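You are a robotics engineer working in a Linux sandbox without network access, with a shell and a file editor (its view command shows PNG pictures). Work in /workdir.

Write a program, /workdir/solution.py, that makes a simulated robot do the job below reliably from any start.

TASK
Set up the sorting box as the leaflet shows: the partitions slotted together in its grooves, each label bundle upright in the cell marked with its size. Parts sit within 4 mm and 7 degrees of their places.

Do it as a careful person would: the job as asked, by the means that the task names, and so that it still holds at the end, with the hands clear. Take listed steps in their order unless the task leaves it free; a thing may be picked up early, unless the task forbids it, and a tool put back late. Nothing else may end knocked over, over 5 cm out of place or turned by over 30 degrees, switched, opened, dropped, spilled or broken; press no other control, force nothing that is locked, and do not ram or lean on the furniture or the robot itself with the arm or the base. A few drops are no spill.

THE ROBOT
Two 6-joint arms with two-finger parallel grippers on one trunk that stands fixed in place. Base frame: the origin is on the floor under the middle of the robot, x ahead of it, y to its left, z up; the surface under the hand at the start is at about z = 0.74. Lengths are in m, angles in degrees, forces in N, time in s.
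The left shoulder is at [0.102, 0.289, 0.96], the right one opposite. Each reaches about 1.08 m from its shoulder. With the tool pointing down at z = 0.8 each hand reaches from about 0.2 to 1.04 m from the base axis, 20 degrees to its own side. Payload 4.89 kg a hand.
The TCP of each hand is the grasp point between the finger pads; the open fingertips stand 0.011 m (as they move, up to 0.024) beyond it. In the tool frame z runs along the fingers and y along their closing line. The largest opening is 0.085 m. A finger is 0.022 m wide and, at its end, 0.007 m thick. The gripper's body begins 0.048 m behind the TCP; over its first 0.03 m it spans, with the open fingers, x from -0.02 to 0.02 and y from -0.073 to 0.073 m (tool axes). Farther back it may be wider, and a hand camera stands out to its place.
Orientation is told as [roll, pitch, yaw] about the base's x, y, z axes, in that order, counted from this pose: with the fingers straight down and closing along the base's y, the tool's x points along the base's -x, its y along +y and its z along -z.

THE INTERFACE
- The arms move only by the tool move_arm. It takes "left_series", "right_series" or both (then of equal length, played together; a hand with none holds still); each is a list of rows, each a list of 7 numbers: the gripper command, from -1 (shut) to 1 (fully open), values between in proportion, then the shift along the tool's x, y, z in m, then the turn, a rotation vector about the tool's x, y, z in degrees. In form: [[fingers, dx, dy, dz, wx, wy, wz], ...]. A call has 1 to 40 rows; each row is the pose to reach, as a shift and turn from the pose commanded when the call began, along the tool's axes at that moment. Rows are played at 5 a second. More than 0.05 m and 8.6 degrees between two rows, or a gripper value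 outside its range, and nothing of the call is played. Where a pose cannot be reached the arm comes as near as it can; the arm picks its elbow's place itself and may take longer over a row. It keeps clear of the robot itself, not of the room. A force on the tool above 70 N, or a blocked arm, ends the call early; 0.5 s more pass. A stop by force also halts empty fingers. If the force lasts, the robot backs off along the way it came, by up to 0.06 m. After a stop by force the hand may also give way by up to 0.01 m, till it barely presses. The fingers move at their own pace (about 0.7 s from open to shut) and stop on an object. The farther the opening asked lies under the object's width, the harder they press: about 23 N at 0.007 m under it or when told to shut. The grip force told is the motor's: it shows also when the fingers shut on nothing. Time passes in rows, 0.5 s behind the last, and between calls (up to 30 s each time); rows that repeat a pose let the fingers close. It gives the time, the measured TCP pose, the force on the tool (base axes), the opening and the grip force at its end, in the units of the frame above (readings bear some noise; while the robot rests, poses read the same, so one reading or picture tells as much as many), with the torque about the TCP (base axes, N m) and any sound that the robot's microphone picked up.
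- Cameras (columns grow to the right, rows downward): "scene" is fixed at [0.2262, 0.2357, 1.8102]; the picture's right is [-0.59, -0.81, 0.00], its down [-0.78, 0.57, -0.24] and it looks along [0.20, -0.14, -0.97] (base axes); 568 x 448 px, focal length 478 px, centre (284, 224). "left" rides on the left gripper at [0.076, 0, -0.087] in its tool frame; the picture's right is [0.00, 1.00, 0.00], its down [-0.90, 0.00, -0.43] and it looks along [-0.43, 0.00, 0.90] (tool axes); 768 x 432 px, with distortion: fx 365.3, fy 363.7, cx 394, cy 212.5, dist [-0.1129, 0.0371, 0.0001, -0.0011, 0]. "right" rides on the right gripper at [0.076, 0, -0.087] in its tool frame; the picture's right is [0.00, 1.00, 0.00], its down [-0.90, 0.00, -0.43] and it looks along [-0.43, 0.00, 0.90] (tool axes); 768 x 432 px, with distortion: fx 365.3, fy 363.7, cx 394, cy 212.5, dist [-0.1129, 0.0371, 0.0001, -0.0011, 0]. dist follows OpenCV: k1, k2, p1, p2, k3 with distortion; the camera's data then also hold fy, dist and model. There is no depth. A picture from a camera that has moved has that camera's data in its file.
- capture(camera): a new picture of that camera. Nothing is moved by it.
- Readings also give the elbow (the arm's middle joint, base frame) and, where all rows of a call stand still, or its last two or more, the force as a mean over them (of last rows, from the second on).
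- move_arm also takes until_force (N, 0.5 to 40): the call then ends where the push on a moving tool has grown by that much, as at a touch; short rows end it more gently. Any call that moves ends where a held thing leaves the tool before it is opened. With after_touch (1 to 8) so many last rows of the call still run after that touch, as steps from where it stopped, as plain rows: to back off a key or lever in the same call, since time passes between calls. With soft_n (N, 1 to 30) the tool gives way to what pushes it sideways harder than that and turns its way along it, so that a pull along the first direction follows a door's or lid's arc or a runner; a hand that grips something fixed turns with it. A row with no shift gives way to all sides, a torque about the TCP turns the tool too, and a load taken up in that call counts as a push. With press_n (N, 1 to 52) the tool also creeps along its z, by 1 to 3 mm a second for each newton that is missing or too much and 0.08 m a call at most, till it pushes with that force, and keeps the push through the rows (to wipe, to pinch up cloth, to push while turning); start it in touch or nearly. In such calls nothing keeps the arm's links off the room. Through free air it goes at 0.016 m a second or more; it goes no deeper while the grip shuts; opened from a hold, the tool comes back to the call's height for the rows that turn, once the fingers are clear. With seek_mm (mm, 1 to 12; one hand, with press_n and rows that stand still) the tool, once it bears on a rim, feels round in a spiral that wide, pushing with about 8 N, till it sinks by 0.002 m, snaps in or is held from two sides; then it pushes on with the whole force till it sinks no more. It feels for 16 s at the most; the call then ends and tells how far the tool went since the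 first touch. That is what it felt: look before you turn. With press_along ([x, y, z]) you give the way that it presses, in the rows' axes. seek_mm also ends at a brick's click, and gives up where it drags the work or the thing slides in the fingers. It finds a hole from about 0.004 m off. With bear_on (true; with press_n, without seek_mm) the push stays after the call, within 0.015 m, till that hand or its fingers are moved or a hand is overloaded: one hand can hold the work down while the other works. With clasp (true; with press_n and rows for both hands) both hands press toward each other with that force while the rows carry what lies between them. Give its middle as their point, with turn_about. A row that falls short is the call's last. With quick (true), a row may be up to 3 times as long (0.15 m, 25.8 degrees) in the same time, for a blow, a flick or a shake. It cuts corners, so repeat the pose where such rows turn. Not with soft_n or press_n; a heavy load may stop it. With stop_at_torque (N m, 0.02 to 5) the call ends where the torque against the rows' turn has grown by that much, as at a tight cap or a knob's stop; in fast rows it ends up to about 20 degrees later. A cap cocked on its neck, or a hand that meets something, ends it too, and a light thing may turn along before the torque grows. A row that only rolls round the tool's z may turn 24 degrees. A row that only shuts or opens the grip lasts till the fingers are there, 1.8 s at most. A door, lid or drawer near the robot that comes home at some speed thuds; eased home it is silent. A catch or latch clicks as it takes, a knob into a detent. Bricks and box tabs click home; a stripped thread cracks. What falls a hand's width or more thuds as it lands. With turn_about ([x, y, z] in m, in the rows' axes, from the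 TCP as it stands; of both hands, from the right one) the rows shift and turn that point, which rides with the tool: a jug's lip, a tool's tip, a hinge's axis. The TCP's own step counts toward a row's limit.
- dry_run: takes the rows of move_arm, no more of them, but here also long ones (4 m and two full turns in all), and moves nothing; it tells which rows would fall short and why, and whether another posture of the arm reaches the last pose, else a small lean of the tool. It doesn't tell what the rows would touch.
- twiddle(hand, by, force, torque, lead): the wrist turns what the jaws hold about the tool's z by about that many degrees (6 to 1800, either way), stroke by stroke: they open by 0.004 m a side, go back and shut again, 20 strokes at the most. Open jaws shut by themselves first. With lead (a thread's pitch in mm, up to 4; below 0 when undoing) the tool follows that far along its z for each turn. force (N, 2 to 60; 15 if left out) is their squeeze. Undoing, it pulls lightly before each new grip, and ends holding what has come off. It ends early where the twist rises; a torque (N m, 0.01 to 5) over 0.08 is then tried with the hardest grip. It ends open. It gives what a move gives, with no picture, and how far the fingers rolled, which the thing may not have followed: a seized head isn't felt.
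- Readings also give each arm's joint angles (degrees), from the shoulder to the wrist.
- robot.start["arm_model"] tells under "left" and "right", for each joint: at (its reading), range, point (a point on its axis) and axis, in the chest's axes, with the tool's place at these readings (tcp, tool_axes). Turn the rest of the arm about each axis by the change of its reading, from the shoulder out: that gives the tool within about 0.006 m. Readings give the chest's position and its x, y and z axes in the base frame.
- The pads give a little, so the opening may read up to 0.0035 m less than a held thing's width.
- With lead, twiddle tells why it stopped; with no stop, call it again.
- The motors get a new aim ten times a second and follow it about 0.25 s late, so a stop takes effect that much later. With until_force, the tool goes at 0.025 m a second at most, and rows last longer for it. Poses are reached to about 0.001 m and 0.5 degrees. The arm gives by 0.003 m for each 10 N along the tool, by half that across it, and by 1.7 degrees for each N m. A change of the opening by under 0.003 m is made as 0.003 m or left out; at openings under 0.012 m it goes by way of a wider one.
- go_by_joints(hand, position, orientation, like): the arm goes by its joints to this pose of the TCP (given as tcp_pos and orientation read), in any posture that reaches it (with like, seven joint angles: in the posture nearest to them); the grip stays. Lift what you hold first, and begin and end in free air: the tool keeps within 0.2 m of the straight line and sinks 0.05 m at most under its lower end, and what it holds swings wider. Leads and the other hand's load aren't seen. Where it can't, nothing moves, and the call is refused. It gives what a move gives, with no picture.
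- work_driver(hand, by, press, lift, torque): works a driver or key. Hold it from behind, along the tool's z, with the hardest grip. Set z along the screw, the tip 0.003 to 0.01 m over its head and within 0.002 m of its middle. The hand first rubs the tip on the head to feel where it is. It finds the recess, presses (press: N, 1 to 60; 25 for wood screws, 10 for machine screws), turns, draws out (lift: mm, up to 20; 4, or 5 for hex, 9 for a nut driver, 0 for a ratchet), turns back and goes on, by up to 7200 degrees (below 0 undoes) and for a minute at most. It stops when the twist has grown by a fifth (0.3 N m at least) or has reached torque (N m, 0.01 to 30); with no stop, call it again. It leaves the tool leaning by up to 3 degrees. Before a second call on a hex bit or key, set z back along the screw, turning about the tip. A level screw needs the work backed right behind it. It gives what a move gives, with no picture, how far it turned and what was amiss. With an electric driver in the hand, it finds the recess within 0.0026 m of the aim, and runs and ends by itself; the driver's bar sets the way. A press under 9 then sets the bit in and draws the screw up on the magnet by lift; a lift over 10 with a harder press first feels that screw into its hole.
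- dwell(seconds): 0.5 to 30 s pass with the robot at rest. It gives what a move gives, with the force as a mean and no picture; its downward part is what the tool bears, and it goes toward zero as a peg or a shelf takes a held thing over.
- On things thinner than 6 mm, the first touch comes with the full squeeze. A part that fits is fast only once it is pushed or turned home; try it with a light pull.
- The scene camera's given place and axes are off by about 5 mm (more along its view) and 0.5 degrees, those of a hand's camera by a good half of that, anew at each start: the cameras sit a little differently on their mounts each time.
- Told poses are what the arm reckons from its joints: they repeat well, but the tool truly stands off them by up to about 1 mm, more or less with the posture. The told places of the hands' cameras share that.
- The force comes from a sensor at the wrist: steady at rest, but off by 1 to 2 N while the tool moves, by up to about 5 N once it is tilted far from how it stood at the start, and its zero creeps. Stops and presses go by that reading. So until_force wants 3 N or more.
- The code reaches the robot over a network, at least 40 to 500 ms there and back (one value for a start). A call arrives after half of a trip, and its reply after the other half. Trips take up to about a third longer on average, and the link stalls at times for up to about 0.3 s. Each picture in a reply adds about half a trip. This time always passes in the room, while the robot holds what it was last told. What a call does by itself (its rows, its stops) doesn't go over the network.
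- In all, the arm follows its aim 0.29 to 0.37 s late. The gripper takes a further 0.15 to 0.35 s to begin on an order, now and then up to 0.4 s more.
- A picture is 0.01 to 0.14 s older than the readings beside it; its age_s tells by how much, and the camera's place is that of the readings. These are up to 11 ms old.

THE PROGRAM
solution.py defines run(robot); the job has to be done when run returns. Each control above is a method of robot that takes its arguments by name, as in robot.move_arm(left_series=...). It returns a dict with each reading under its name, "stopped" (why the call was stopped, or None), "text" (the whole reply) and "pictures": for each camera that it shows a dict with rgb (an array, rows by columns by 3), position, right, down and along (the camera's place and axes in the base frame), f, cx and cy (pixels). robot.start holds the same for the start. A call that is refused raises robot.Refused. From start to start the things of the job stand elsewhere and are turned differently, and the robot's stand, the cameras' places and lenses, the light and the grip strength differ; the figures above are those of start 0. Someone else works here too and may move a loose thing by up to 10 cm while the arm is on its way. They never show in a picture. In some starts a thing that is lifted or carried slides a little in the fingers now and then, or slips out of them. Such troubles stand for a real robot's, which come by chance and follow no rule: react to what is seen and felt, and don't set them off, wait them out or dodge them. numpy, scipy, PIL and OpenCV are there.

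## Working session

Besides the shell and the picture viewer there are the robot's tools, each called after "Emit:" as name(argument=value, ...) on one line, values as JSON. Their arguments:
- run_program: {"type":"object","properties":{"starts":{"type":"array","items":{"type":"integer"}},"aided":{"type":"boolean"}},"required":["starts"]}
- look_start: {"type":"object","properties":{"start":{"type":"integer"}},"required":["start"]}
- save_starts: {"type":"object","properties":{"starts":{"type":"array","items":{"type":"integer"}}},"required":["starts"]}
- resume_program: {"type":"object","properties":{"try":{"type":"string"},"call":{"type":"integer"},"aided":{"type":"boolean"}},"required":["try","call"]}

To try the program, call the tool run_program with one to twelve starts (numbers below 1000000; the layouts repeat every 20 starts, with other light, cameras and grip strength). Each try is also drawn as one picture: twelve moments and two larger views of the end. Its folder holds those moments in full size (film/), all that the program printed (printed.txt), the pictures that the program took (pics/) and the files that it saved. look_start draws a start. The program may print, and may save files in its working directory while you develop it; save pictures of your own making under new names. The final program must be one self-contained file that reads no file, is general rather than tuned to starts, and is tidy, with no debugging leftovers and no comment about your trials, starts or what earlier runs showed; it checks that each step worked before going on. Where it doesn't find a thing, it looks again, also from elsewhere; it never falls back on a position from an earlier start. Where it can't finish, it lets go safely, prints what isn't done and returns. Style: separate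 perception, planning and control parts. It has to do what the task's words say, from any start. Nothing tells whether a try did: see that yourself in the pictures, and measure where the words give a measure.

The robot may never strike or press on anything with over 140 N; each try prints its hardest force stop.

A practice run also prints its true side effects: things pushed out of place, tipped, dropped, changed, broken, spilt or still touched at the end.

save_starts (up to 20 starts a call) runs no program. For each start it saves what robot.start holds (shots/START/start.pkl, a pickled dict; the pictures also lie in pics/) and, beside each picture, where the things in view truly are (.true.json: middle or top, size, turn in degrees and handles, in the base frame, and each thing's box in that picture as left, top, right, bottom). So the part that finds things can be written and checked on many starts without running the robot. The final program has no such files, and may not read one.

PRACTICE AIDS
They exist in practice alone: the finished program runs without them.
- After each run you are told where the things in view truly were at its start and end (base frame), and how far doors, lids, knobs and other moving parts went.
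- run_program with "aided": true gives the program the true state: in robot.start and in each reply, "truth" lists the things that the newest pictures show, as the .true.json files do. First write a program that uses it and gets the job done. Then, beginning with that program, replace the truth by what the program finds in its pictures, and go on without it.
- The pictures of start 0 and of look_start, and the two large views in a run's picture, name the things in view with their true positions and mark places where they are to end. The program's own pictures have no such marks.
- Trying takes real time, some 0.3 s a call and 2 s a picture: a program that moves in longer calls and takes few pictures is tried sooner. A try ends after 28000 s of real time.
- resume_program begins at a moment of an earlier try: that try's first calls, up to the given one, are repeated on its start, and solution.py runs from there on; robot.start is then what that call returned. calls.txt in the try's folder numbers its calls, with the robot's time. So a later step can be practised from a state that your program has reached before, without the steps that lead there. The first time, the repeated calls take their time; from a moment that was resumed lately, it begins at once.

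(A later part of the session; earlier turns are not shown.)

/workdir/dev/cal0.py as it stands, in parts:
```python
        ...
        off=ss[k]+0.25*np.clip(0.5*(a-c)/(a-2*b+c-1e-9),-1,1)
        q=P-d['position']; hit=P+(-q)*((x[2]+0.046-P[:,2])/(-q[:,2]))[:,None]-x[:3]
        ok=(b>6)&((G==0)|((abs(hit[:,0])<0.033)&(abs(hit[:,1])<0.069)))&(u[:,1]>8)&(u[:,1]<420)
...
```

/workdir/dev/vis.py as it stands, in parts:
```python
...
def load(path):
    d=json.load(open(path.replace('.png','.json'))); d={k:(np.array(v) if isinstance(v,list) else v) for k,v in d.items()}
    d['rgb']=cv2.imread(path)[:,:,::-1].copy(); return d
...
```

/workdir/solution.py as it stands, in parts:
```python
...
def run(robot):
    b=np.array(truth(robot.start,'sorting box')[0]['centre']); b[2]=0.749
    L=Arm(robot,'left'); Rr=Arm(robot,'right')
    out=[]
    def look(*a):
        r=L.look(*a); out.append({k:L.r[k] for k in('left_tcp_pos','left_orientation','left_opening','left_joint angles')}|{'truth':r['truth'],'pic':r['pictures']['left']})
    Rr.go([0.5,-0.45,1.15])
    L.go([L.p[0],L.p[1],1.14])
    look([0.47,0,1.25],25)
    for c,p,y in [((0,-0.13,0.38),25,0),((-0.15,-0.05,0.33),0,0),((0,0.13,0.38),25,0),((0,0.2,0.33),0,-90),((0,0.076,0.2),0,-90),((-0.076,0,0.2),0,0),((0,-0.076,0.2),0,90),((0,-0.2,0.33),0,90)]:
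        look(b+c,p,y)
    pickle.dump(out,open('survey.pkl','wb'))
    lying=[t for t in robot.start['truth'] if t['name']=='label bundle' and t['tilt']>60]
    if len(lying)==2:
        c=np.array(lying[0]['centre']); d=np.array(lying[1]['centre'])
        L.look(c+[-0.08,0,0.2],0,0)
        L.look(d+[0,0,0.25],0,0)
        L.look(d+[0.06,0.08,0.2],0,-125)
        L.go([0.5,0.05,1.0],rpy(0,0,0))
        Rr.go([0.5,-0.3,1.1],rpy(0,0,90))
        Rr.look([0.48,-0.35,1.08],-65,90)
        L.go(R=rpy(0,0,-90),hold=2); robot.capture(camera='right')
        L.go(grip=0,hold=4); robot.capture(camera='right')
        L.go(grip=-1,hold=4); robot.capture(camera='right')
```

View /workdir/tmp/a.png

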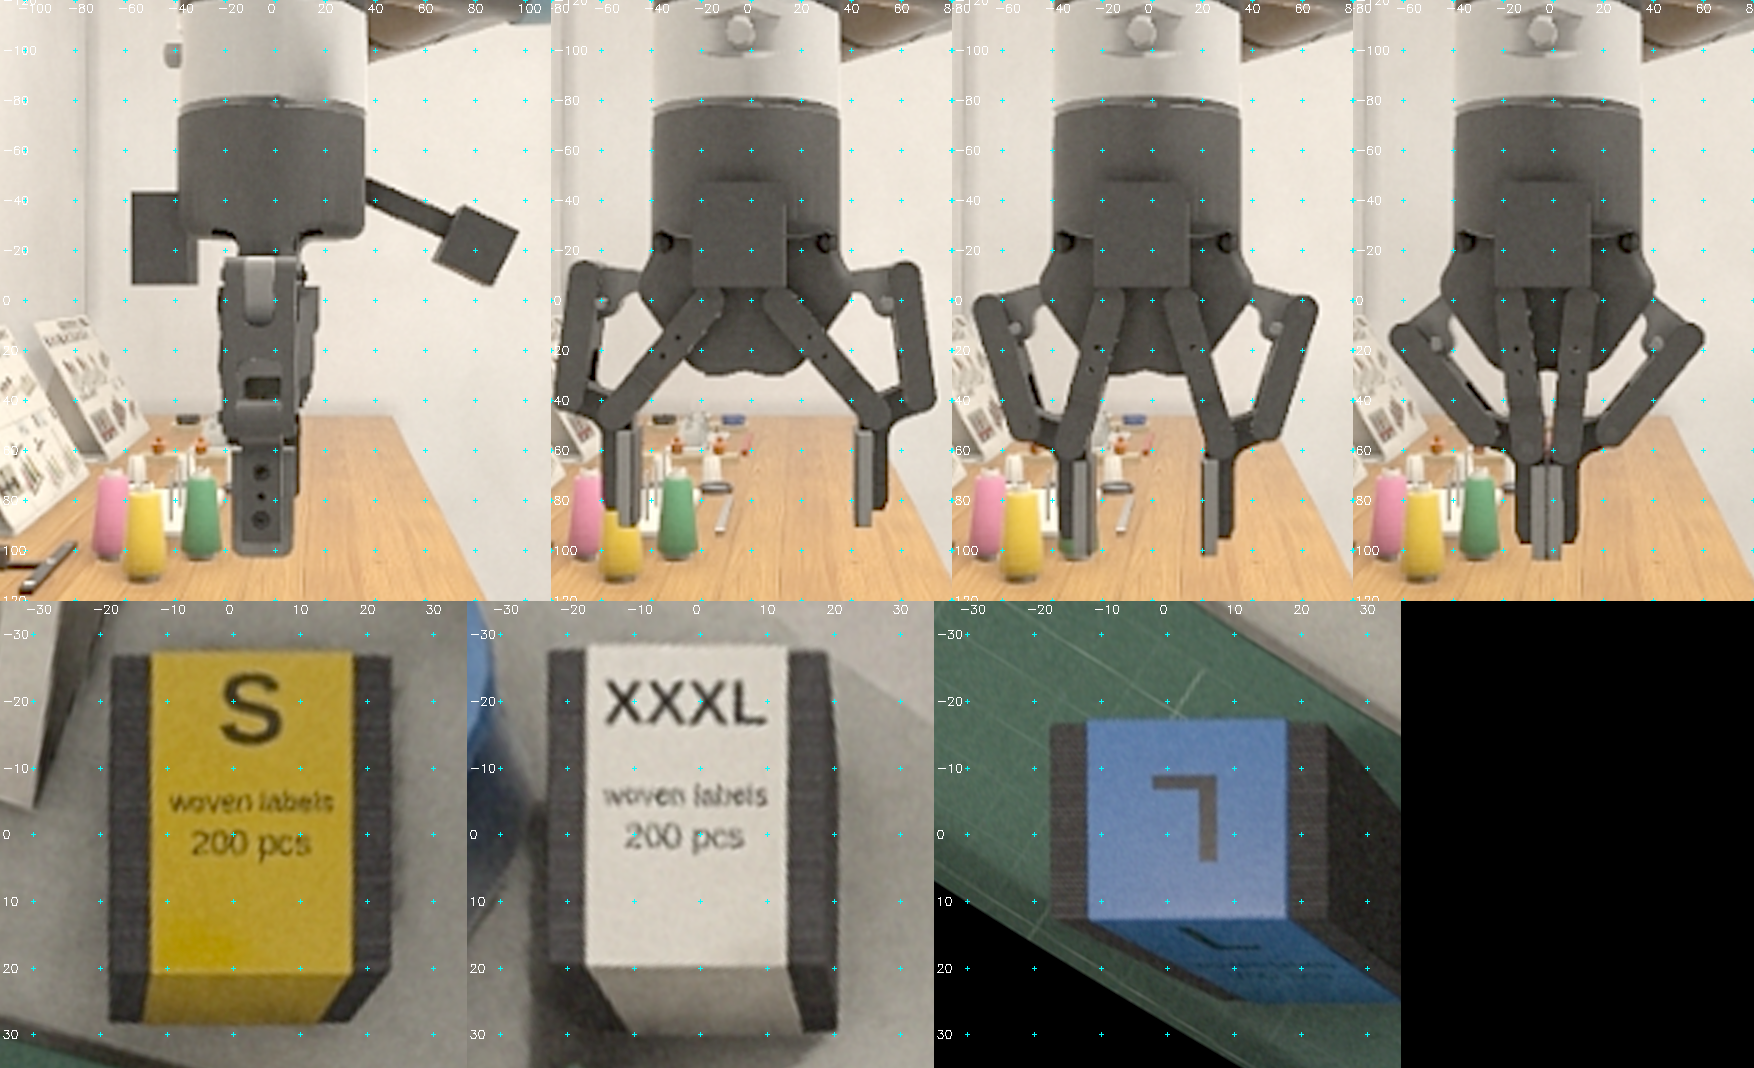

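```bash
cd /workdir
mkdir -p src; cat > src/10_geometry.py <<'EOF'
"""Sets up the label sorting box: partitions into the grooves, label bundles into their cells.

Parts of this file: geometry, models of the things, perception, planning, control, the job.
Poses are 4 x 4 matrices, lengths are in metres and angles in degrees unless said otherwise.
"""
import itertools

import cv2
import numpy as np
from scipy.spatial.transform import Rotation

MM = 1e-3
X, Y, Z = np.eye(3)


# ======================================================================================
# Geometry
# ======================================================================================

def turn(axis, degrees):
    return Rotation.from_rotvec(np.multiply(axis, degrees), degrees=True).as_matrix()


def pose(position=(0, 0, 0), rotation=np.eye(3)):
    result = np.eye(4)
    result[:3, :3], result[:3, 3] = rotation, position
    return result


def inverse(p):
    return pose(-p[:3, :3].T @ p[:3, 3], p[:3, :3].T)


def apply(p, points):
    return np.asarray(points) @ p[:3, :3].T + p[:3, 3]


def shifted(p, shift):
    """The pose moved along the base axes."""
    return pose(p[:3, 3] + shift, p[:3, :3])


def raised(p, height):
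    return shifted(p, Z * height)


def to_twist(p):
    """Shift and rotation vector (radians) of a pose."""
    return np.r_[p[:3, 3], Rotation.from_matrix(p[:3, :3]).as_rotvec()]


def from_twist(twist):
    return pose(twist[:3], Rotation.from_rotvec(twist[3:]).as_matrix())


def gap(a, b):
    """Distance and angle between two poses."""
    twist = to_twist(inverse(a) @ b)
    return np.linalg.norm(twist[:3]), np.degrees(np.linalg.norm(twist[3:]))


def unit(vectors):
    return vectors / (np.linalg.norm(vectors, axis=-1, keepdims=True) + 1e-12)


def angle_between(a, b):
    return np.degrees(np.arccos(np.clip(unit(a) @ unit(b), -1, 1)))


def heading(vector):
    return np.degrees(np.arctan2(vector[1], vector[0]))


def spread(millimetres, degrees):
    """Standard deviations of a twist."""
    return np.r_[np.broadcast_to(millimetres, 3) * MM, np.radians(np.broadcast_to(degrees, 3))]


def block(xs, ys, zs):
    """A cuboid as its low and its high corner, from its spans in millimetres."""
    return np.sort(np.array([xs, ys, zs], float).T, axis=0) * MM


def corners(cuboid):
    return np.array(list(itertools.product(*cuboid.T)))


def first_hit(frame, blocks, eye, targets, grow=0.0):
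    """How far along the way from the eye to each target a block is met (1 is the target)."""
    local = inverse(frame)
    start = apply(local, eye)
    way = apply(local, targets) - start
    way[np.abs(way) < 1e-9] = 1e-9
    nearest = np.full(way.shape[:-1], np.inf)
    for low, high in blocks:
        a, b = (low - grow - start) / way, (high + grow - start) / way
        enter, leave = np.minimum(a, b).max(-1), np.maximum(a, b).min(-1)
        nearest = np.where((enter < leave) & (enter > 0), np.minimum(nearest, enter), nearest)
    return nearest


def distance_to(frame, blocks, points):
    """Signed distance of each point from the nearest block."""
    local = apply(inverse(frame), points)
    nearest = np.full(local.shape[:-1], np.inf)
    for low, high in blocks:
        outside = np.maximum(low - local, local - high)
        signed = np.linalg.norm(np.maximum(outside, 0), axis=-1) + np.minimum(outside.max(-1), 0)
        nearest = np.minimum(nearest, signed)
    return nearest


def skin(blocks, step):
    """Points on the faces of the blocks, at most a step apart."""
    points = []
    for low, high in blocks:
        counts = np.ceil((high - low) / step).astype(int) + 1
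        index = np.indices(counts).reshape(3, -1).T
        on_face = ((index == 0) | (index == counts - 1)).any(1)
        points.append(low + (high - low) * index[on_face] / (counts - 1))
    return np.vstack(points)


EOF
cat > src/20_models.py <<'EOF'
# ======================================================================================
# Models of the things (given in millimetres)
# ======================================================================================

SIZES = {"S": "yellow", "M": "green", "L": "blue", "XL": "red", "XXL": "orange", "XXXL": "white"}
CELLS = dict(zip(SIZES, [(x, y) for y in (18, -18) for x in (-48, 0, 48)]))
COLOURS = [*SIZES.values(), "black", "wood", "pale wood", "dark wood", "mat"]
FLOOR, RIM = 12 * MM, 46 * MM
CROSS_GROOVES = (-24 * MM, 24 * MM)
BUNDLE_HALF = np.array([21, 15, 24]) * MM
PLATE, PLATE_HEIGHT, TAB_HEIGHT = 3 * MM, 34 * MM, 9 * MM
BOARD_THICKNESS, RAIL_HEIGHT = 9 * MM, 8 * MM


class Shape:
    """What a thing is made of: solid blocks, visible edges and coloured patches."""

    def __init__(self, blocks, lines, patches):
        self.blocks = blocks
        self.corners = np.vstack([corners(b) for b in blocks])
        self.middle = (self.corners.min(0) + self.corners.max(0)) / 2
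        self.skin = skin(blocks, 5 * MM)
        points, tangents, owners = [], [], []
        for number, (a, b) in enumerate(np.array(lines, float) * MM):
            count = max(1, int(np.linalg.norm(b - a) / (2.5 * MM)) - 1)
            points += [a + (b - a) * (k + 1) / (count + 1) for k in range(count)]
            tangents += [unit(b - a)] * count
            owners += [number] * count
        self.edge_points, self.edge_tangents = np.array(points), np.array(tangents)
        self.edge_lines = np.array(owners)
        self.spots = np.vstack([spots for spots, _, _ in patches])
        self.spot_normals = np.vstack([[normal] * len(spots) for spots, normal, _ in patches])
        self.spot_colours = np.hstack([[COLOURS.index(colour)] * len(spots)
                                       for spots, _, colour in patches])


def patch(xs, ys, zs, normal, colour):
    return np.array(list(itertools.product(xs, ys, zs)), float) * MM, normal, colour


def loop(points):
    return list(zip(points, points[1:] + points[:1]))


def rectangle(x, y, half_x, half_y, z):
    return loop([(x + a * half_x, y + b * half_y, z) for a, b in ((1, 1), (-1, 1), (-1, -1), (1, -1))])


def box_shape():
    """Origin in the middle of the underside, x along the rows from S to L."""
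    blocks = [block((-79.5, 79.5), (-43.5, 43.5), (0, 12))]
    lines = rectangle(0, 0, 79.5, 43.5, 46) + rectangle(0, 0, 79.5, 43.5, 0)
    patches = []
    for s in (-1, 1):
        blocks += [block((-79.5, 79.5), (s * 34.5, s * 43.5), (0, 46)),
                   block((s * 70.5, s * 79.5), (-43.5, 43.5), (0, 46))]
        lines += [((s * 79.5, y, 0), (s * 79.5, y, 46)) for y in (-43.5, 43.5)]
        lines += [((x - 20, s * 34.5, 46), (x + 20, s * 34.5, 46)) for x in (-48, 0, 48)]
        lines += [((s * 70.5, y - 14, 46), (s * 70.5, y + 14, 46)) for y in (-18, 18)]
        patches += [patch(np.linspace(-76, 76, 14), [s * 40], [46], Z, "wood"),
                    patch([s * 76], np.linspace(-28, 28, 6), [46], Z, "wood")]
    for size, (x, y) in CELLS.items():
        lines += rectangle(x, y, 19, 13, 12.3)
        patches += [patch([x - 15, x - 5, x + 5, x + 15], [y - 10, y + 10], [12.3], Z, SIZES[size])]
    return Shape(blocks, lines, patches)


def bundle_shape(colour):
    """Origin in the middle, z towards the lettered top, x across the coloured band."""
    lines, patches = [], []
    for x in (-21, -15.1, 15.1, 21):
        y, z = (14.7, 23.7) if abs(x) == 21 else (15, 24)
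        lines += loop([(x, y, z), (x, -y, z), (x, -y, -z), (x, y, -z)])
    for a, b in itertools.product((-1, 1), repeat=2):
        lines += [((-15, a * 15, b * 24), (15, a * 15, b * 24))]
    for s in (-1, 1):
        patches += [patch([-12, 0, 12], [-12, 12], [s * 24], s * Z, colour),
                    patch([-13, 13], [-7, 7], [s * 24], s * Z, colour),
                    patch([-18, 18], [-12, -4, 4, 12], [s * 24], s * Z, "black"),
                    patch([-12, 0, 12], [s * 15], [-21.5, -9, 9, 22], s * Y, colour),
                    patch([-18, 18], [s * 15], [-21, -10, 0, 10, 21], s * Y, "black"),
                    patch([s * 21], [-12, 0, 12], [-21, -7, 7, 21], s * X, "black")]
    return Shape([block((-21, 21), (-15, 15), (-24, 24))], lines, patches)


def partition_shape(half_outline, blocks, colour, patches):
    """Origin in the middle of the lower edge, x along it, z up; the outline is mirrored in x."""
    outline = half_outline + [(-x, z) for x, z in reversed(half_outline)]
    lines, sides = [], []
    for s in (-1, 1):
        lines += [line for line in loop([(x, s * 1.5, z) for x, z in outline])
                  if np.linalg.norm(np.subtract(*line)) > 6]
        sides += [patch(xs, [s * 1.5], zs, s * Y, colour) for xs, zs in patches]
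    tops = [patch(xs, [0], [max(zs) + 2], Z, colour) for xs, zs in patches]
    return Shape(blocks, lines, sides + tops)


BOX = box_shape()
BUNDLES = {size: bundle_shape(colour) for size, colour in SIZES.items()}
LONG = partition_shape(
    [(20, 34), (22, 32), (22, 17), (26, 17), (26, 32), (28, 34), (70.5, 34), (73, 31.5), (73, 2),
     (71, 0)],
    [block((-73, 73), (-1.5, 1.5), (0, 34))], "pale wood",
    [([-70, -58, -45, -32, -16, -5, 5, 16, 32, 45, 58, 70], [3, 13, 23, 32])])
CROSS = partition_shape(
    [(11, 43), (14, 34), (34.5, 34), (37, 31.5), (37, 2), (35, 0), (4, 0), (2, 2), (2, 17)],
    [block((-37, 37), (-1.5, 1.5), (0, 34)), block((-12.5, 12.5), (-1.5, 1.5), (34, 43))],
    "dark wood", [([-34, -26, -18, 18, 26, 34], [3, 13, 23, 32]), ([-8, 8], [13, 27, 41])])

FULL_OPENING = 85 * MM
CAMERA_IN_TOOL = np.array([76, 0, -87]) * MM


def fingertip(opening):
    """How far the fingertips stand beyond the TCP; they swing forward as they close."""
    return np.sqrt(0.0575 ** 2 - (0.037 - (FULL_OPENING - opening) / 2) ** 2) - 0.033


def gripper_blocks(opening):
    """The hand in its tool frame: pads first, then links, palm, wrist and camera."""
    inner, tip = opening / 2 / MM, fingertip(opening) / MM
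    blocks = [block((-11, 11), (s * inner, s * (inner + 7)), (tip - 38, tip)) for s in (-1, 1)]
    for s in (-1, 1):
        blocks += [block((-8, 8), (s * (inner + 7), s * (inner + 13)), (tip - 38, tip - 6)),
                   block((-19, 19), (s * inner, s * (inner + 16)), (tip - 48, tip - 37)),
                   block((-14, 14), (s * inner, s * (inner + 32)), (tip - 58, tip - 43)),
                   block((-19, 19), (s * 0.6 * inner, s * (52 + inner / 2)), (-92, tip - 56))]
    return blocks + [block((-20, 20), (-42, 42), (-103, -48)), block((-56, -30), (-18, 18), (-122, -85)),
                     block((-38, 38), (-38, 38), (-190, -103)), block((64, 98), (-16, 16), (-117, -84))]


class Thing:
    """A shape at a place."""

    def __init__(self, name, shape, place=None):
        self.name, self.shape, self.pose = name, shape, place

    @property
    def middle(self):
        return apply(self.pose, self.shape.middle)

    @property
    def solid(self):
        return self.pose, self.shape.blocks

    @property
    def heights(self):
        z = apply(self.pose, self.shape.corners)[:, 2]
        return z.min(), z.max()

    def at(self, place):
        return Thing(self.name, self.shape, place)


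EOF
cat > src/30_view.py <<'EOF'
# ======================================================================================
# Perception
# ======================================================================================

class Camera:
    """A hand camera: how it truly sits on its mount and how it tints the picture."""

    def __init__(self):
        self.fix = np.eye(4)
        self.slack = spread(3, 0.3)
        self.gains = None


class View:
    """One picture with its place; hands are the grippers that may hide things in it."""

    def __init__(self, picture, camera, hands):
        axes = np.column_stack([picture["right"], picture["down"], picture["along"]])
        self.told = pose(picture["position"], Rotation.from_matrix(axes).as_matrix())
        self.camera, self.hands = camera, hands
        self.pose = self.told @ camera.fix
        self.focal = np.array([picture["f"], picture.get("fy", picture["f"])], np.float32)
        self.centre = np.array([picture["cx"], picture["cy"]], np.float32)
        self.distortion = [float(k) for k in picture.get("dist", np.zeros(5))]
        self.height, self.width = picture["rgb"].shape[:2]
        self.image = cv2.GaussianBlur(picture["rgb"].astype(np.float32), (0, 0), 0.8)

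    @property
    def eye(self):
        return self.pose[:3, 3]

    def pixels(self, local):
        """Pixels of points given in the camera's axes; far outside for what it cannot see."""
        k1, k2, p1, p2, k3 = self.distortion
        depth = np.maximum(local[..., 2], 1e-3)
        x, y = local[..., 0] / depth, local[..., 1] / depth
        r2 = np.minimum(x * x + y * y, 3)
        radial = 1 + r2 * (k1 + r2 * (k2 + r2 * k3))
        bent = np.stack([x * radial + 2 * p1 * x * y + p2 * (r2 + 2 * x * x),
                         y * radial + 2 * p2 * x * y + p1 * (r2 + 2 * y * y)], -1)
        return np.where((r2 < 3)[..., None], bent * self.focal + self.centre, -1000)

    def project(self, points):
        return self.pixels(apply(inverse(self.pose), points))

    def contains(self, pixels, margin=3):
        return ((pixels[..., 0] >= margin) & (pixels[..., 0] < self.width - 1 - margin)
                & (pixels[..., 1] >= margin) & (pixels[..., 1] < self.height - 1 - margin))

    def colours_at(self, pixels):
        grid = pixels.reshape(len(pixels), -1, 2).astype(np.float32)
        values = cv2.remap(self.image, grid, None, cv2.INTER_CUBIC, borderMode=cv2.BORDER_REPLICATE)
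        return values.reshape(pixels.shape[:-1] + (3,))

    def sees(self, thing, points, others):
        """Which of the thing's points lie in the picture with nothing in front of them."""
        seen = self.contains(self.project(points))
        seen &= first_hit(*thing.solid, self.eye, points, -0.45 * MM) > 1
        length = np.linalg.norm(points - self.eye, axis=1)
        for solid in self.hands + [other.solid for other in others]:
            seen &= (1 - first_hit(*solid, self.eye, points, 1 * MM)) * length < 2 * MM
        return seen


def find_edges(view, points, tangents, reach):
    """Looks across each expected edge for the true one. Gives its pixel, normal and contrast."""
    pixels = view.project(points)
    along = unit(view.project(points + tangents * MM) - pixels)
    across = along[:, ::-1] * (1, -1)
    steps = np.arange(-reach - 1, reach + 1.1, 0.5)
    grid = (pixels[:, None, None] + steps[:, None, None] * across[:, None, None]
            + np.array([-1.5, 0, 1.5])[:, None] * along[:, None, None])
    profile = view.colours_at(grid).mean(2)
    slope, steps = np.linalg.norm(profile[:, 2:] - profile[:, :-2], axis=-1), steps[1:-1]
    inner = slope[:, 1:-1]
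    peaks = (inner >= slope[:, :-2]) & (inner > slope[:, 2:])
    merit = peaks * np.sqrt(inner) * np.exp(-0.5 * (steps[1:-1] / reach) ** 2)
    rows, best = np.arange(len(points)), merit.argmax(1)
    a, b, c = (slope[rows, best + k] for k in range(3))
    offset = steps[best + 1] + 0.25 * np.clip((a - c) / (a - 2 * b + c - 1e-9), -1, 1)
    return pixels + offset[:, None] * across, across, b * peaks[rows, best]


def visible_edges(view, thing, others):
    points = apply(thing.pose, thing.shape.edge_points)
    seen = view.sees(thing, points, [other for other in others if other is not thing])
    return seen, points[seen], thing.shape.edge_tangents[seen] @ thing.pose[:3, :3].T


def refine(views, priors, others=(), reaches=(6, 4, 3, 2), calibrate=False):
    """Moves things until their edges lie on those in the pictures.

    priors maps each thing to the spread by which it may leave its pose, in its own axes. Each view
    may give a little as well. With calibrate, the place of the camera on its mount is found too.
    """
    things = list(priors)
    mount = views[0].camera.fix
    spreads = np.hstack([*priors.values(), *(view.camera.slack for view in views),
                         spread(3, 0.3) if calibrate else spread(1e-3, 1e-4)])
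    if calibrate:
        spreads[6 * len(things):-6] = np.tile(spread(0.25, 0.03), len(views))
    starts = [thing.pose for thing in things]
    state = np.zeros((len(spreads) // 6, 6))

    def settle():
        for thing, start, twist in zip(things, starts, state):
            thing.pose = start @ from_twist(twist)
        if calibrate:
            views[0].camera.fix = mount @ from_twist(state[-1])
        for view, twist in zip(views, state[len(things):]):
            view.pose = view.told @ view.camera.fix @ from_twist(twist)

    settle()
    for reach in reaches:
        matches = []
        for (i, thing), (j, view) in itertools.product(enumerate(things), enumerate(views)):
            seen, points, tangents = visible_edges(view, thing, [*things, *others])
            if len(points):
                matches.append((i, j, thing.shape.edge_points[seen],
                                *find_edges(view, points, tangents, reach)))
        for _ in range(3):
            normal, pull = np.diag(spreads ** -2.0), -state.ravel() / spreads ** 2
            for i, j, local, found, across, contrast in matches:
                view, points = views[j], apply(things[i].pose, local)
                error = ((view.project(points) - found) * across).sum(1)
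                slope = np.stack([((view.project(points + d * 1e-5) - found) * across).sum(1) - error
                                  for d in (X, Y, Z)], 1) / 1e-5
                jacobian = np.zeros((len(points), len(state), 6))
                for k, frame, sign in ((i, things[i].pose, 1), (len(things) + j, view.pose, -1),
                                       (-1, view.pose, -1)):
                    direction = slope @ frame[:3, :3]
                    lever = apply(inverse(frame), points)
                    jacobian[:, k] = sign * np.hstack([direction, np.cross(lever, direction)])
                jacobian = jacobian.reshape(len(points), -1)
                weight = np.clip((contrast - 1.5) / 8, 0, 1) / (1 + (error / (0.25 * reach)) ** 2)
                normal += jacobian.T @ (jacobian * weight[:, None]) * 2
                pull -= jacobian.T @ (error * weight) * 2
            scaled = np.linalg.solve(normal * np.outer(spreads, spreads), pull * spreads)
            state += (scaled * spreads).reshape(-1, 6)
            settle()


def edge_support(views, thing, others=()):
    """The share of the thing's visible edge points that the pictures bear out, and their number."""
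    hits = []
    for view in views:
        _, points, tangents = visible_edges(view, thing, others)
        if len(points):
            found, _, contrast = find_edges(view, points, tangents, 2)
            hits += list((np.linalg.norm(found - view.project(points), axis=1) < 1.2) & (contrast > 2.5))
    return (np.mean(hits) if hits else 0.0), len(hits)


EOF
cat > dev/build.sh <<'EOF'
#!/bin/bash
cd /workdir; cat src/[0-9]*.py > ${1:-solution.py}
EOF
chmod +x dev/build.sh
cat > dev/common.py <<'EOF'
import sys,glob,pickle,time,os
os.chdir('/workdir')
exec(''.join(open(f).read() for f in sorted(glob.glob('/workdir/src/[0-9]*.py'))),globals())
np.set_printoptions(precision=2,suppress=True,linewidth=200)
DOWN_=np.diag([-1.,1,-1])
def toolpose(d,side='left'): return pose(d[side+'_tcp_pos'],Rotation.from_euler('xyz',d[side+'_orientation'],degrees=True).as_matrix()@DOWN_)
def load_survey(path,cam=None):
    S=pickle.load(open(path,'rb')); cam=cam or Camera()
    views=[View(d['pic'],cam,[(toolpose(d),gripper_blocks(min(d['left_opening'],0.085)))]) for d in S]
    T={}
    for d in S:
        for t in d['truth']:
            if 'centre' in t and 'yaw' in t: T[(t['name'],tuple(np.round(t['centre'],2)))]=t
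    return views,list(T.values()),cam
def draw(view,things,scale=2,others=(),crop=None):
    im=cv2.resize(np.clip(view.image,0,255).astype(np.uint8)[:,:,::-1],None,fx=scale,fy=scale,interpolation=cv2.INTER_CUBIC)
    for t in things:
        if t.pose is None: continue
        seen,p,_=visible_edges(view,t,[o for o in [*things,*others] if o.pose is not None])
        for u in view.project(p): cv2.circle(im,tuple(np.round(((u+0.5)*scale-0.5)*16).astype(int)),int(12),(255,0,255),-1,cv2.LINE_AA,4)
    return im[::-1,::-1].copy()
EOF
cat > dev/t1.py <<'EOF'
exec(open('/workdir/dev/common.py').read())
for f in sorted(glob.glob('runs/007*/survey.pkl')):
    views,T,cam=load_survey(f)
    b=[t for t in T if t['name']=='sorting box'][0]
    tp=pose([*b['centre'][:2],0.749],turn(Z,b['yaw']))
    box=Thing('box',BOX,tp); t0=time.time()
    refine(views[:5],{box:spread(10,(.1,.1,3))},reaches=(8,5,3),calibrate=True)
    refine(views,{box:spread(10,(.1,.1,3))},reaches=(8,5,3,2,2),calibrate=True)
    e=to_twist(inverse(tp)@box.pose); c=to_twist(cam.fix)
    print(f[9:16],'box',e[:3]*1e3,np.degrees(e[3:]),'cam',c[:3]*1e3,np.degrees(c[3:]),np.round(edge_support(views,box),2),round(time.time()-t0,1))
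    print('    slack',np.array([to_twist(inverse(v.told@cam.fix)@v.pose)[:3]*1e3 for v in views]).std(0))
    cam.slack=spread(0.25,0.03)
    for t in T:
        if 'partition' in t['name']:
            tp=pose([*t['centre'][:2],0.749],turn(Z,t['yaw'])); th=Thing('p',LONG if 'long' in t['name'] else CROSS,shifted(tp,box.pose[:3,3]-[*b['centre'][:2],0.749]))
            refine(views,{th:spread(3,(1,.3,1))},[box]); r=to_twist(inverse(box.pose)@th.pose)
            print('    ',t['name'],r[:3]*1e3,np.degrees(r[3:]),np.round(edge_support(views,th,[box]),2))
EOF
python3 dev/t1.py
```

```text
start22 box [1.32 0.38 0.86] [ 0.13 -0.13  0.02] cam [ 0.91 -3.07 -1.35] [ 0.01  0.03 -0.02] [   0.98 5814.  ] 0.4
    slack [0.12 0.12 0.16]
     long partition [-163.05   74.83    0.2 ] [-0.46  0.11  0.04] [   0.93 1293.  ]
     cross partition [-162.26   -0.65    1.59] [ 0.02  0.02 -0.04] [   0.78 1042.  ]
     cross partition [-163.14  -75.59    1.31] [-1.08  0.19  0.18] [  0.85 847.  ]
start23 box [ 0.14 -0.4   0.51] [0.02 0.1  0.01] cam [-1.83  1.71 -3.79] [-0.12  0.14 -0.26] [   0.98 5765.  ] 0.4
    slack [0.13 0.07 0.2 ]
     long partition [-162.97   75.03    0.08] [-0.02  0.03  0.03] [   0.83 1279.  ]
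     cross partition [-163.46    0.45    0.36] [ 0.81  0.02 -0.05] [  0.86 874.  ]
     cross partition [-163.36  -75.55    1.47] [-0.98 -0.03  0.13] [  0.84 765.  ]
start24 box [ 0.6  -0.78  0.78] [0.05 0.03 0.04] cam [ 0.27 -1.7  -4.58] [0.14 0.04 0.21] [   0.98 5748.  ] 0.4
    slack [0.12 0.1  0.12]
     long partition [-162.87   75.02    0.18] [-0.14 -0.01  0.04] [   0.86 1370.  ]
     cross partition [-162.51   -0.25    1.07] [ 0.12 -0.03 -0.06] [   0.75 1034.  ]
     cross partition [-163.15  -75.7     1.2 ] [-1.28  0.08  0.13] [  0.83 798.  ]
start25 box [ 0.64  1.08 -0.26] [ 0.03 -0.05  0.07] cam [ 1.51 -0.06  1.7 ] [0.07 0.27 0.08] [   0.96 5690.  ] 0.4
    slack [0.14 0.1  0.12]
     long partition [-162.94   74.95   -0.43] [-0.85  0.04  0.02] [   0.89 1313.  ]
     cross partition [-163.38   -0.13    0.19] [ 0.05 -0.05  0.03] [   0.77 1045.  ]
     cross partition [-163.13  -75.58    1.9 ] [-1.42  0.11  0.15] [  0.8 802. ]
start29 box [-0.28  0.99 -0.35] [ 0.08 -0.04 -0.  ] cam [ 0.73 -2.94 -1.22] [-0.04 -0.03  0.12] [   0.98 5745.  ] 0.4
    slack [0.13 0.07 0.2 ]
     long partition [-162.74   74.95    0.46] [-0.02  0.04  0.03] [   0.86 1395.  ]
     cross partition [-162.35   -0.29    1.34] [ 0.08 -0.07 -0.12] [   0.84 1032.  ]
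     cross partition [-163.09  -75.77    1.41] [-1.37  0.17  0.2 ] [  0.81 802.  ]
start35 box [-0.81 -0.01 -0.  ] [-0.05  0.05 -0.01] cam [ 2.13 -0.1   1.07] [ 0.11 -0.04 -0.13] [   0.99 5707.  ] 0.4
    slack [0.14 0.11 0.17]
     long partition [-162.91   74.94    0.2 ] [-0.07  0.02  0.01] [   0.83 1348.  ]
     cross partition [-163.09   -0.2     0.39] [0.08 0.05 0.08] [   0.89 1012.  ]
     cross partition [-163.09  -75.82    1.5 ] [-1.33 -0.03  0.24] [  0.83 798.  ]
```

```bash
cd /workdir; python3 -c "import matplotlib; print(matplotlib.__version__)"; python3 -c "import sklearn"; cat > dev/t2.py <<'EOF'
exec(open('/workdir/dev/common.py').read())
D={}
for f in sorted(glob.glob('runs/007*/survey.pkl')):
    views,T,cam=load_survey(f); st=int(f[14:16])
    b=[t for t in T if t['name']=='sorting box'][0]
    box=Thing('box',BOX,pose([*b['centre'][:2],0.749],turn(Z,b['yaw'])))
    refine(views[:5],{box:spread(10,(.1,.1,3))},reaches=(8,5,3),calibrate=True)
    refine(views,{box:spread(10,(.1,.1,3))},reaches=(8,5,3,2,2),calibrate=True); cam.slack=spread(0.25,0.03)
    order=json_order=[t for t in __import__('json').load(open(f'shots/{st%20}/pics/000_scene.true.json'))['things']]
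    th=[box]; sz=iter(SIZES)
    for t in order:
        if 'partition' in t['name']: th.append(Thing('p',LONG if 'long' in t['name'] else CROSS,pose([*t['centre'][:2],0.749],turn(Z,t['yaw']))))
        if 'bundle' in t['name']:
            s=next(sz)
            if t['tilt'] in(0,90): th.append(Thing(s,BUNDLES[s],pose(t['centre'],turn(Z,t['yaw'])@turn(X,t['tilt']))))
    for t in th[1:]: refine(views,{t:spread(2,1)},th,reaches=(4,3,2))
    im=views[0].image.reshape(-1,3); sat=1-im.min(1)/(im.max(1)+1); m=(sat<0.25)&(im.mean(1)>90)&(im.max(1)<250)
    g=np.median(im[m]/im[m].mean(1,keepdims=True),0); print(st,g,np.median(im[m].mean(1)),[int(np.median(v.image)) for v in views])
    for v in views:
        for t in th:
            P=apply(t.pose,t.shape.spots); N=t.shape.spot_normals@t.pose[:3,:3].T
            ok=v.sees(t,P,[o for o in th if o is not t])&((unit(v.eye-P)*N).sum(1)>0.3)
            if t.name=='p': ok&=t.shape.spots[:,2]>0.012
            if not ok.any(): continue
            c=v.colours_at(v.project(P[ok]))/g
            for k,cc,n in zip(t.shape.spot_colours[ok],c,N[ok]): D.setdefault(COLOURS[k]+('*' if t is box and k<6 else ''),[]).append([*cc,n[2],st])
        P=box.pose[:3,3]+np.random.uniform(-1,1,(60,3))*[0.13,0.235,0]; ok=v.sees(box,P,th[1:])
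        for cc in v.colours_at(v.project(P[ok]))/g: D.setdefault('mat',[]).append([*cc,1,st])
        P=box.pose[:3,3]+np.random.uniform(-1,1,(20,3))*[0.015,0.2,0]-[0.18,0,0.009]; ok=v.sees(box,P,th[1:])
        if ok.any():
            for cc in v.colours_at(v.project(P[ok]))/g: D.setdefault('table',[]).append([*cc,1,st])
pickle.dump(D,open('tmp/colours.pkl','wb'))
for k in sorted(D):
    a=np.array(D[k],np.float32)
    for nm,m in(('top',a[:,3]>0.5),('side',a[:,3]<=0.5)):
        if m.sum()<5: continue
        h=cv2.cvtColor(a[m,None,:3].copy(),cv2.COLOR_RGB2HSV)[:,0]; h[:,0]=(h[:,0]+40)%360-40; h[:,1]*=100
        q=np.percentile(h,[3,15,50,85,97],axis=0).round().astype(int)
        print(f'{k:10s}{nm:5s}{m.sum():6d} H',q[:,0],'S',q[:,1],'V',q[:,2])
EOF
python3 dev/t2.py
```

```text
22 [1.07 1.01 0.92] 146.35074 [95, 71, 69, 80, 71, 64, 66, 65, 77]
23 [1.05 1.02 0.93] 183.8237 [109, 82, 79, 95, 78, 69, 64, 69, 70]
24 [1.04 1.03 0.93] 153.34789 [92, 80, 77, 88, 73, 64, 58, 69, 65]
25 [1.05 1.02 0.93] 168.56479 [110, 97, 89, 102, 90, 78, 64, 85, 83]
29 [1.08 1.01 0.92] 160.69743 [97, 70, 66, 98, 74, 56, 64, 55, 70]
35 [0.99 1.02 0.99] 164.73294 [96, 86, 76, 86, 78, 64, 59, 66, 74]
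black     top    1728 H [-31  -2 214 274 308] S [ 2  4  6 16 27] V [30 41 53 64 73]
black     side   2138 H [-19  20  97 219 279] S [ 1  3  8 21 35] V [11 17 26 38 51]
blue      top     395 H [217 217 218 220 221] S [58 61 65 68 70] V [107 129 176 202 214]
blue      side    188 H [205 212 215 220 223] S [43 60 71 76 79] V [ 30  49  81 128 154]
blue*     top     420 H [219 220 221 222 226] S [44 52 59 64 66] V [ 93 109 129 151 169]
dark wood top     662 H [18 19 21 28 64] S [13 26 34 40 44] V [ 66  81  97 112 125]
dark wood side    215 H [21 22 23 25 28] S [45 51 57 62 67] V [36 46 59 71 92]
green     top     313 H [131 133 134 135 137] S [31 45 50 54 58] V [114 123 144 168 181]
green     side    136 H [124 128 135 139 141] S [39 47 61 67 71] V [ 27  38  60  92 116]
green*    top     432 H [122 125 129 131 132] S [36 40 46 51 54] V [ 47  70 110 130 147]
mat       top    1905 H [ 35 156 160 162 164] S [23 28 31 33 36] V [ 35  55  78  96 113]
orange    top     366 H [24 25 28 30 31] S [56 63 71 79 83] V [163 172 210 224 235]
orange    side    290 H [24 26 28 29 31] S [60 70 81 86 89] V [ 40  61  90 129 160]
orange*   top     384 H [22 23 25 27 28] S [63 66 75 83 86] V [ 69  88 159 197 220]
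pale wood top     469 H [34 36 38 44 53] S [15 20 25 28 29] V [153 172 197 219 230]
pale wood side    335 H [35 36 38 41 43] S [29 32 36 38 40] V [ 67 110 133 149 170]
red       top     333 H [-7  0  2  2 13] S [13 54 65 71 73] V [145 155 175 200 219]
red       side    157 H [ 3  4  7 13 20] S [43 58 70 81 87] V [ 27  38  63  93 112]
red*      top     372 H [ 0  1  2  5 10] S [50 56 65 77 82] V [ 39  52 109 143 166]
table     top     675 H [  5  47 144 221 254] S [ 0  0  1  2 11] V [ 94 124 160 193 212]
white     top     390 H [-23  -1  25 263 298] S [1 1 3 6 8] V [133 161 202 234 251]
white     side    270 H [ 22  32  43  68 116] S [ 2  3  7 11 15] V [ 48  72  98 139 163]
white*    top     372 H [ 1 10 20 26 29] S [ 2  4  8 18 21] V [ 59  74 140 182 213]
wood      top    2124 H [26 28 29 31 31] S [40 44 50 54 57] V [123 138 163 187 204]
yellow    top     371 H [45 46 47 50 54] S [40 62 75 82 88] V [140 175 201 223 239]
yellow    side    203 H [43 45 47 49 51] S [55 68 83 92 96] V [ 41  62  89 116 147]
yellow*   top     420 H [41 42 44 45 46] S [61 65 73 79 83] V [109 128 148 176 197]Traceback (most recent call last):
  File "<string>", line 1, in <module>
    import matplotlib; print(matplotlib.__version__)
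    ^^^^^^^^^^^^^^^^^
ModuleNotFoundError: No module named 'matplotlib'
Traceback (most recent call last):
  File "<string>", line 1, in <module>
    import sklearn
ModuleNotFoundError: No module named 'sklearn'
```

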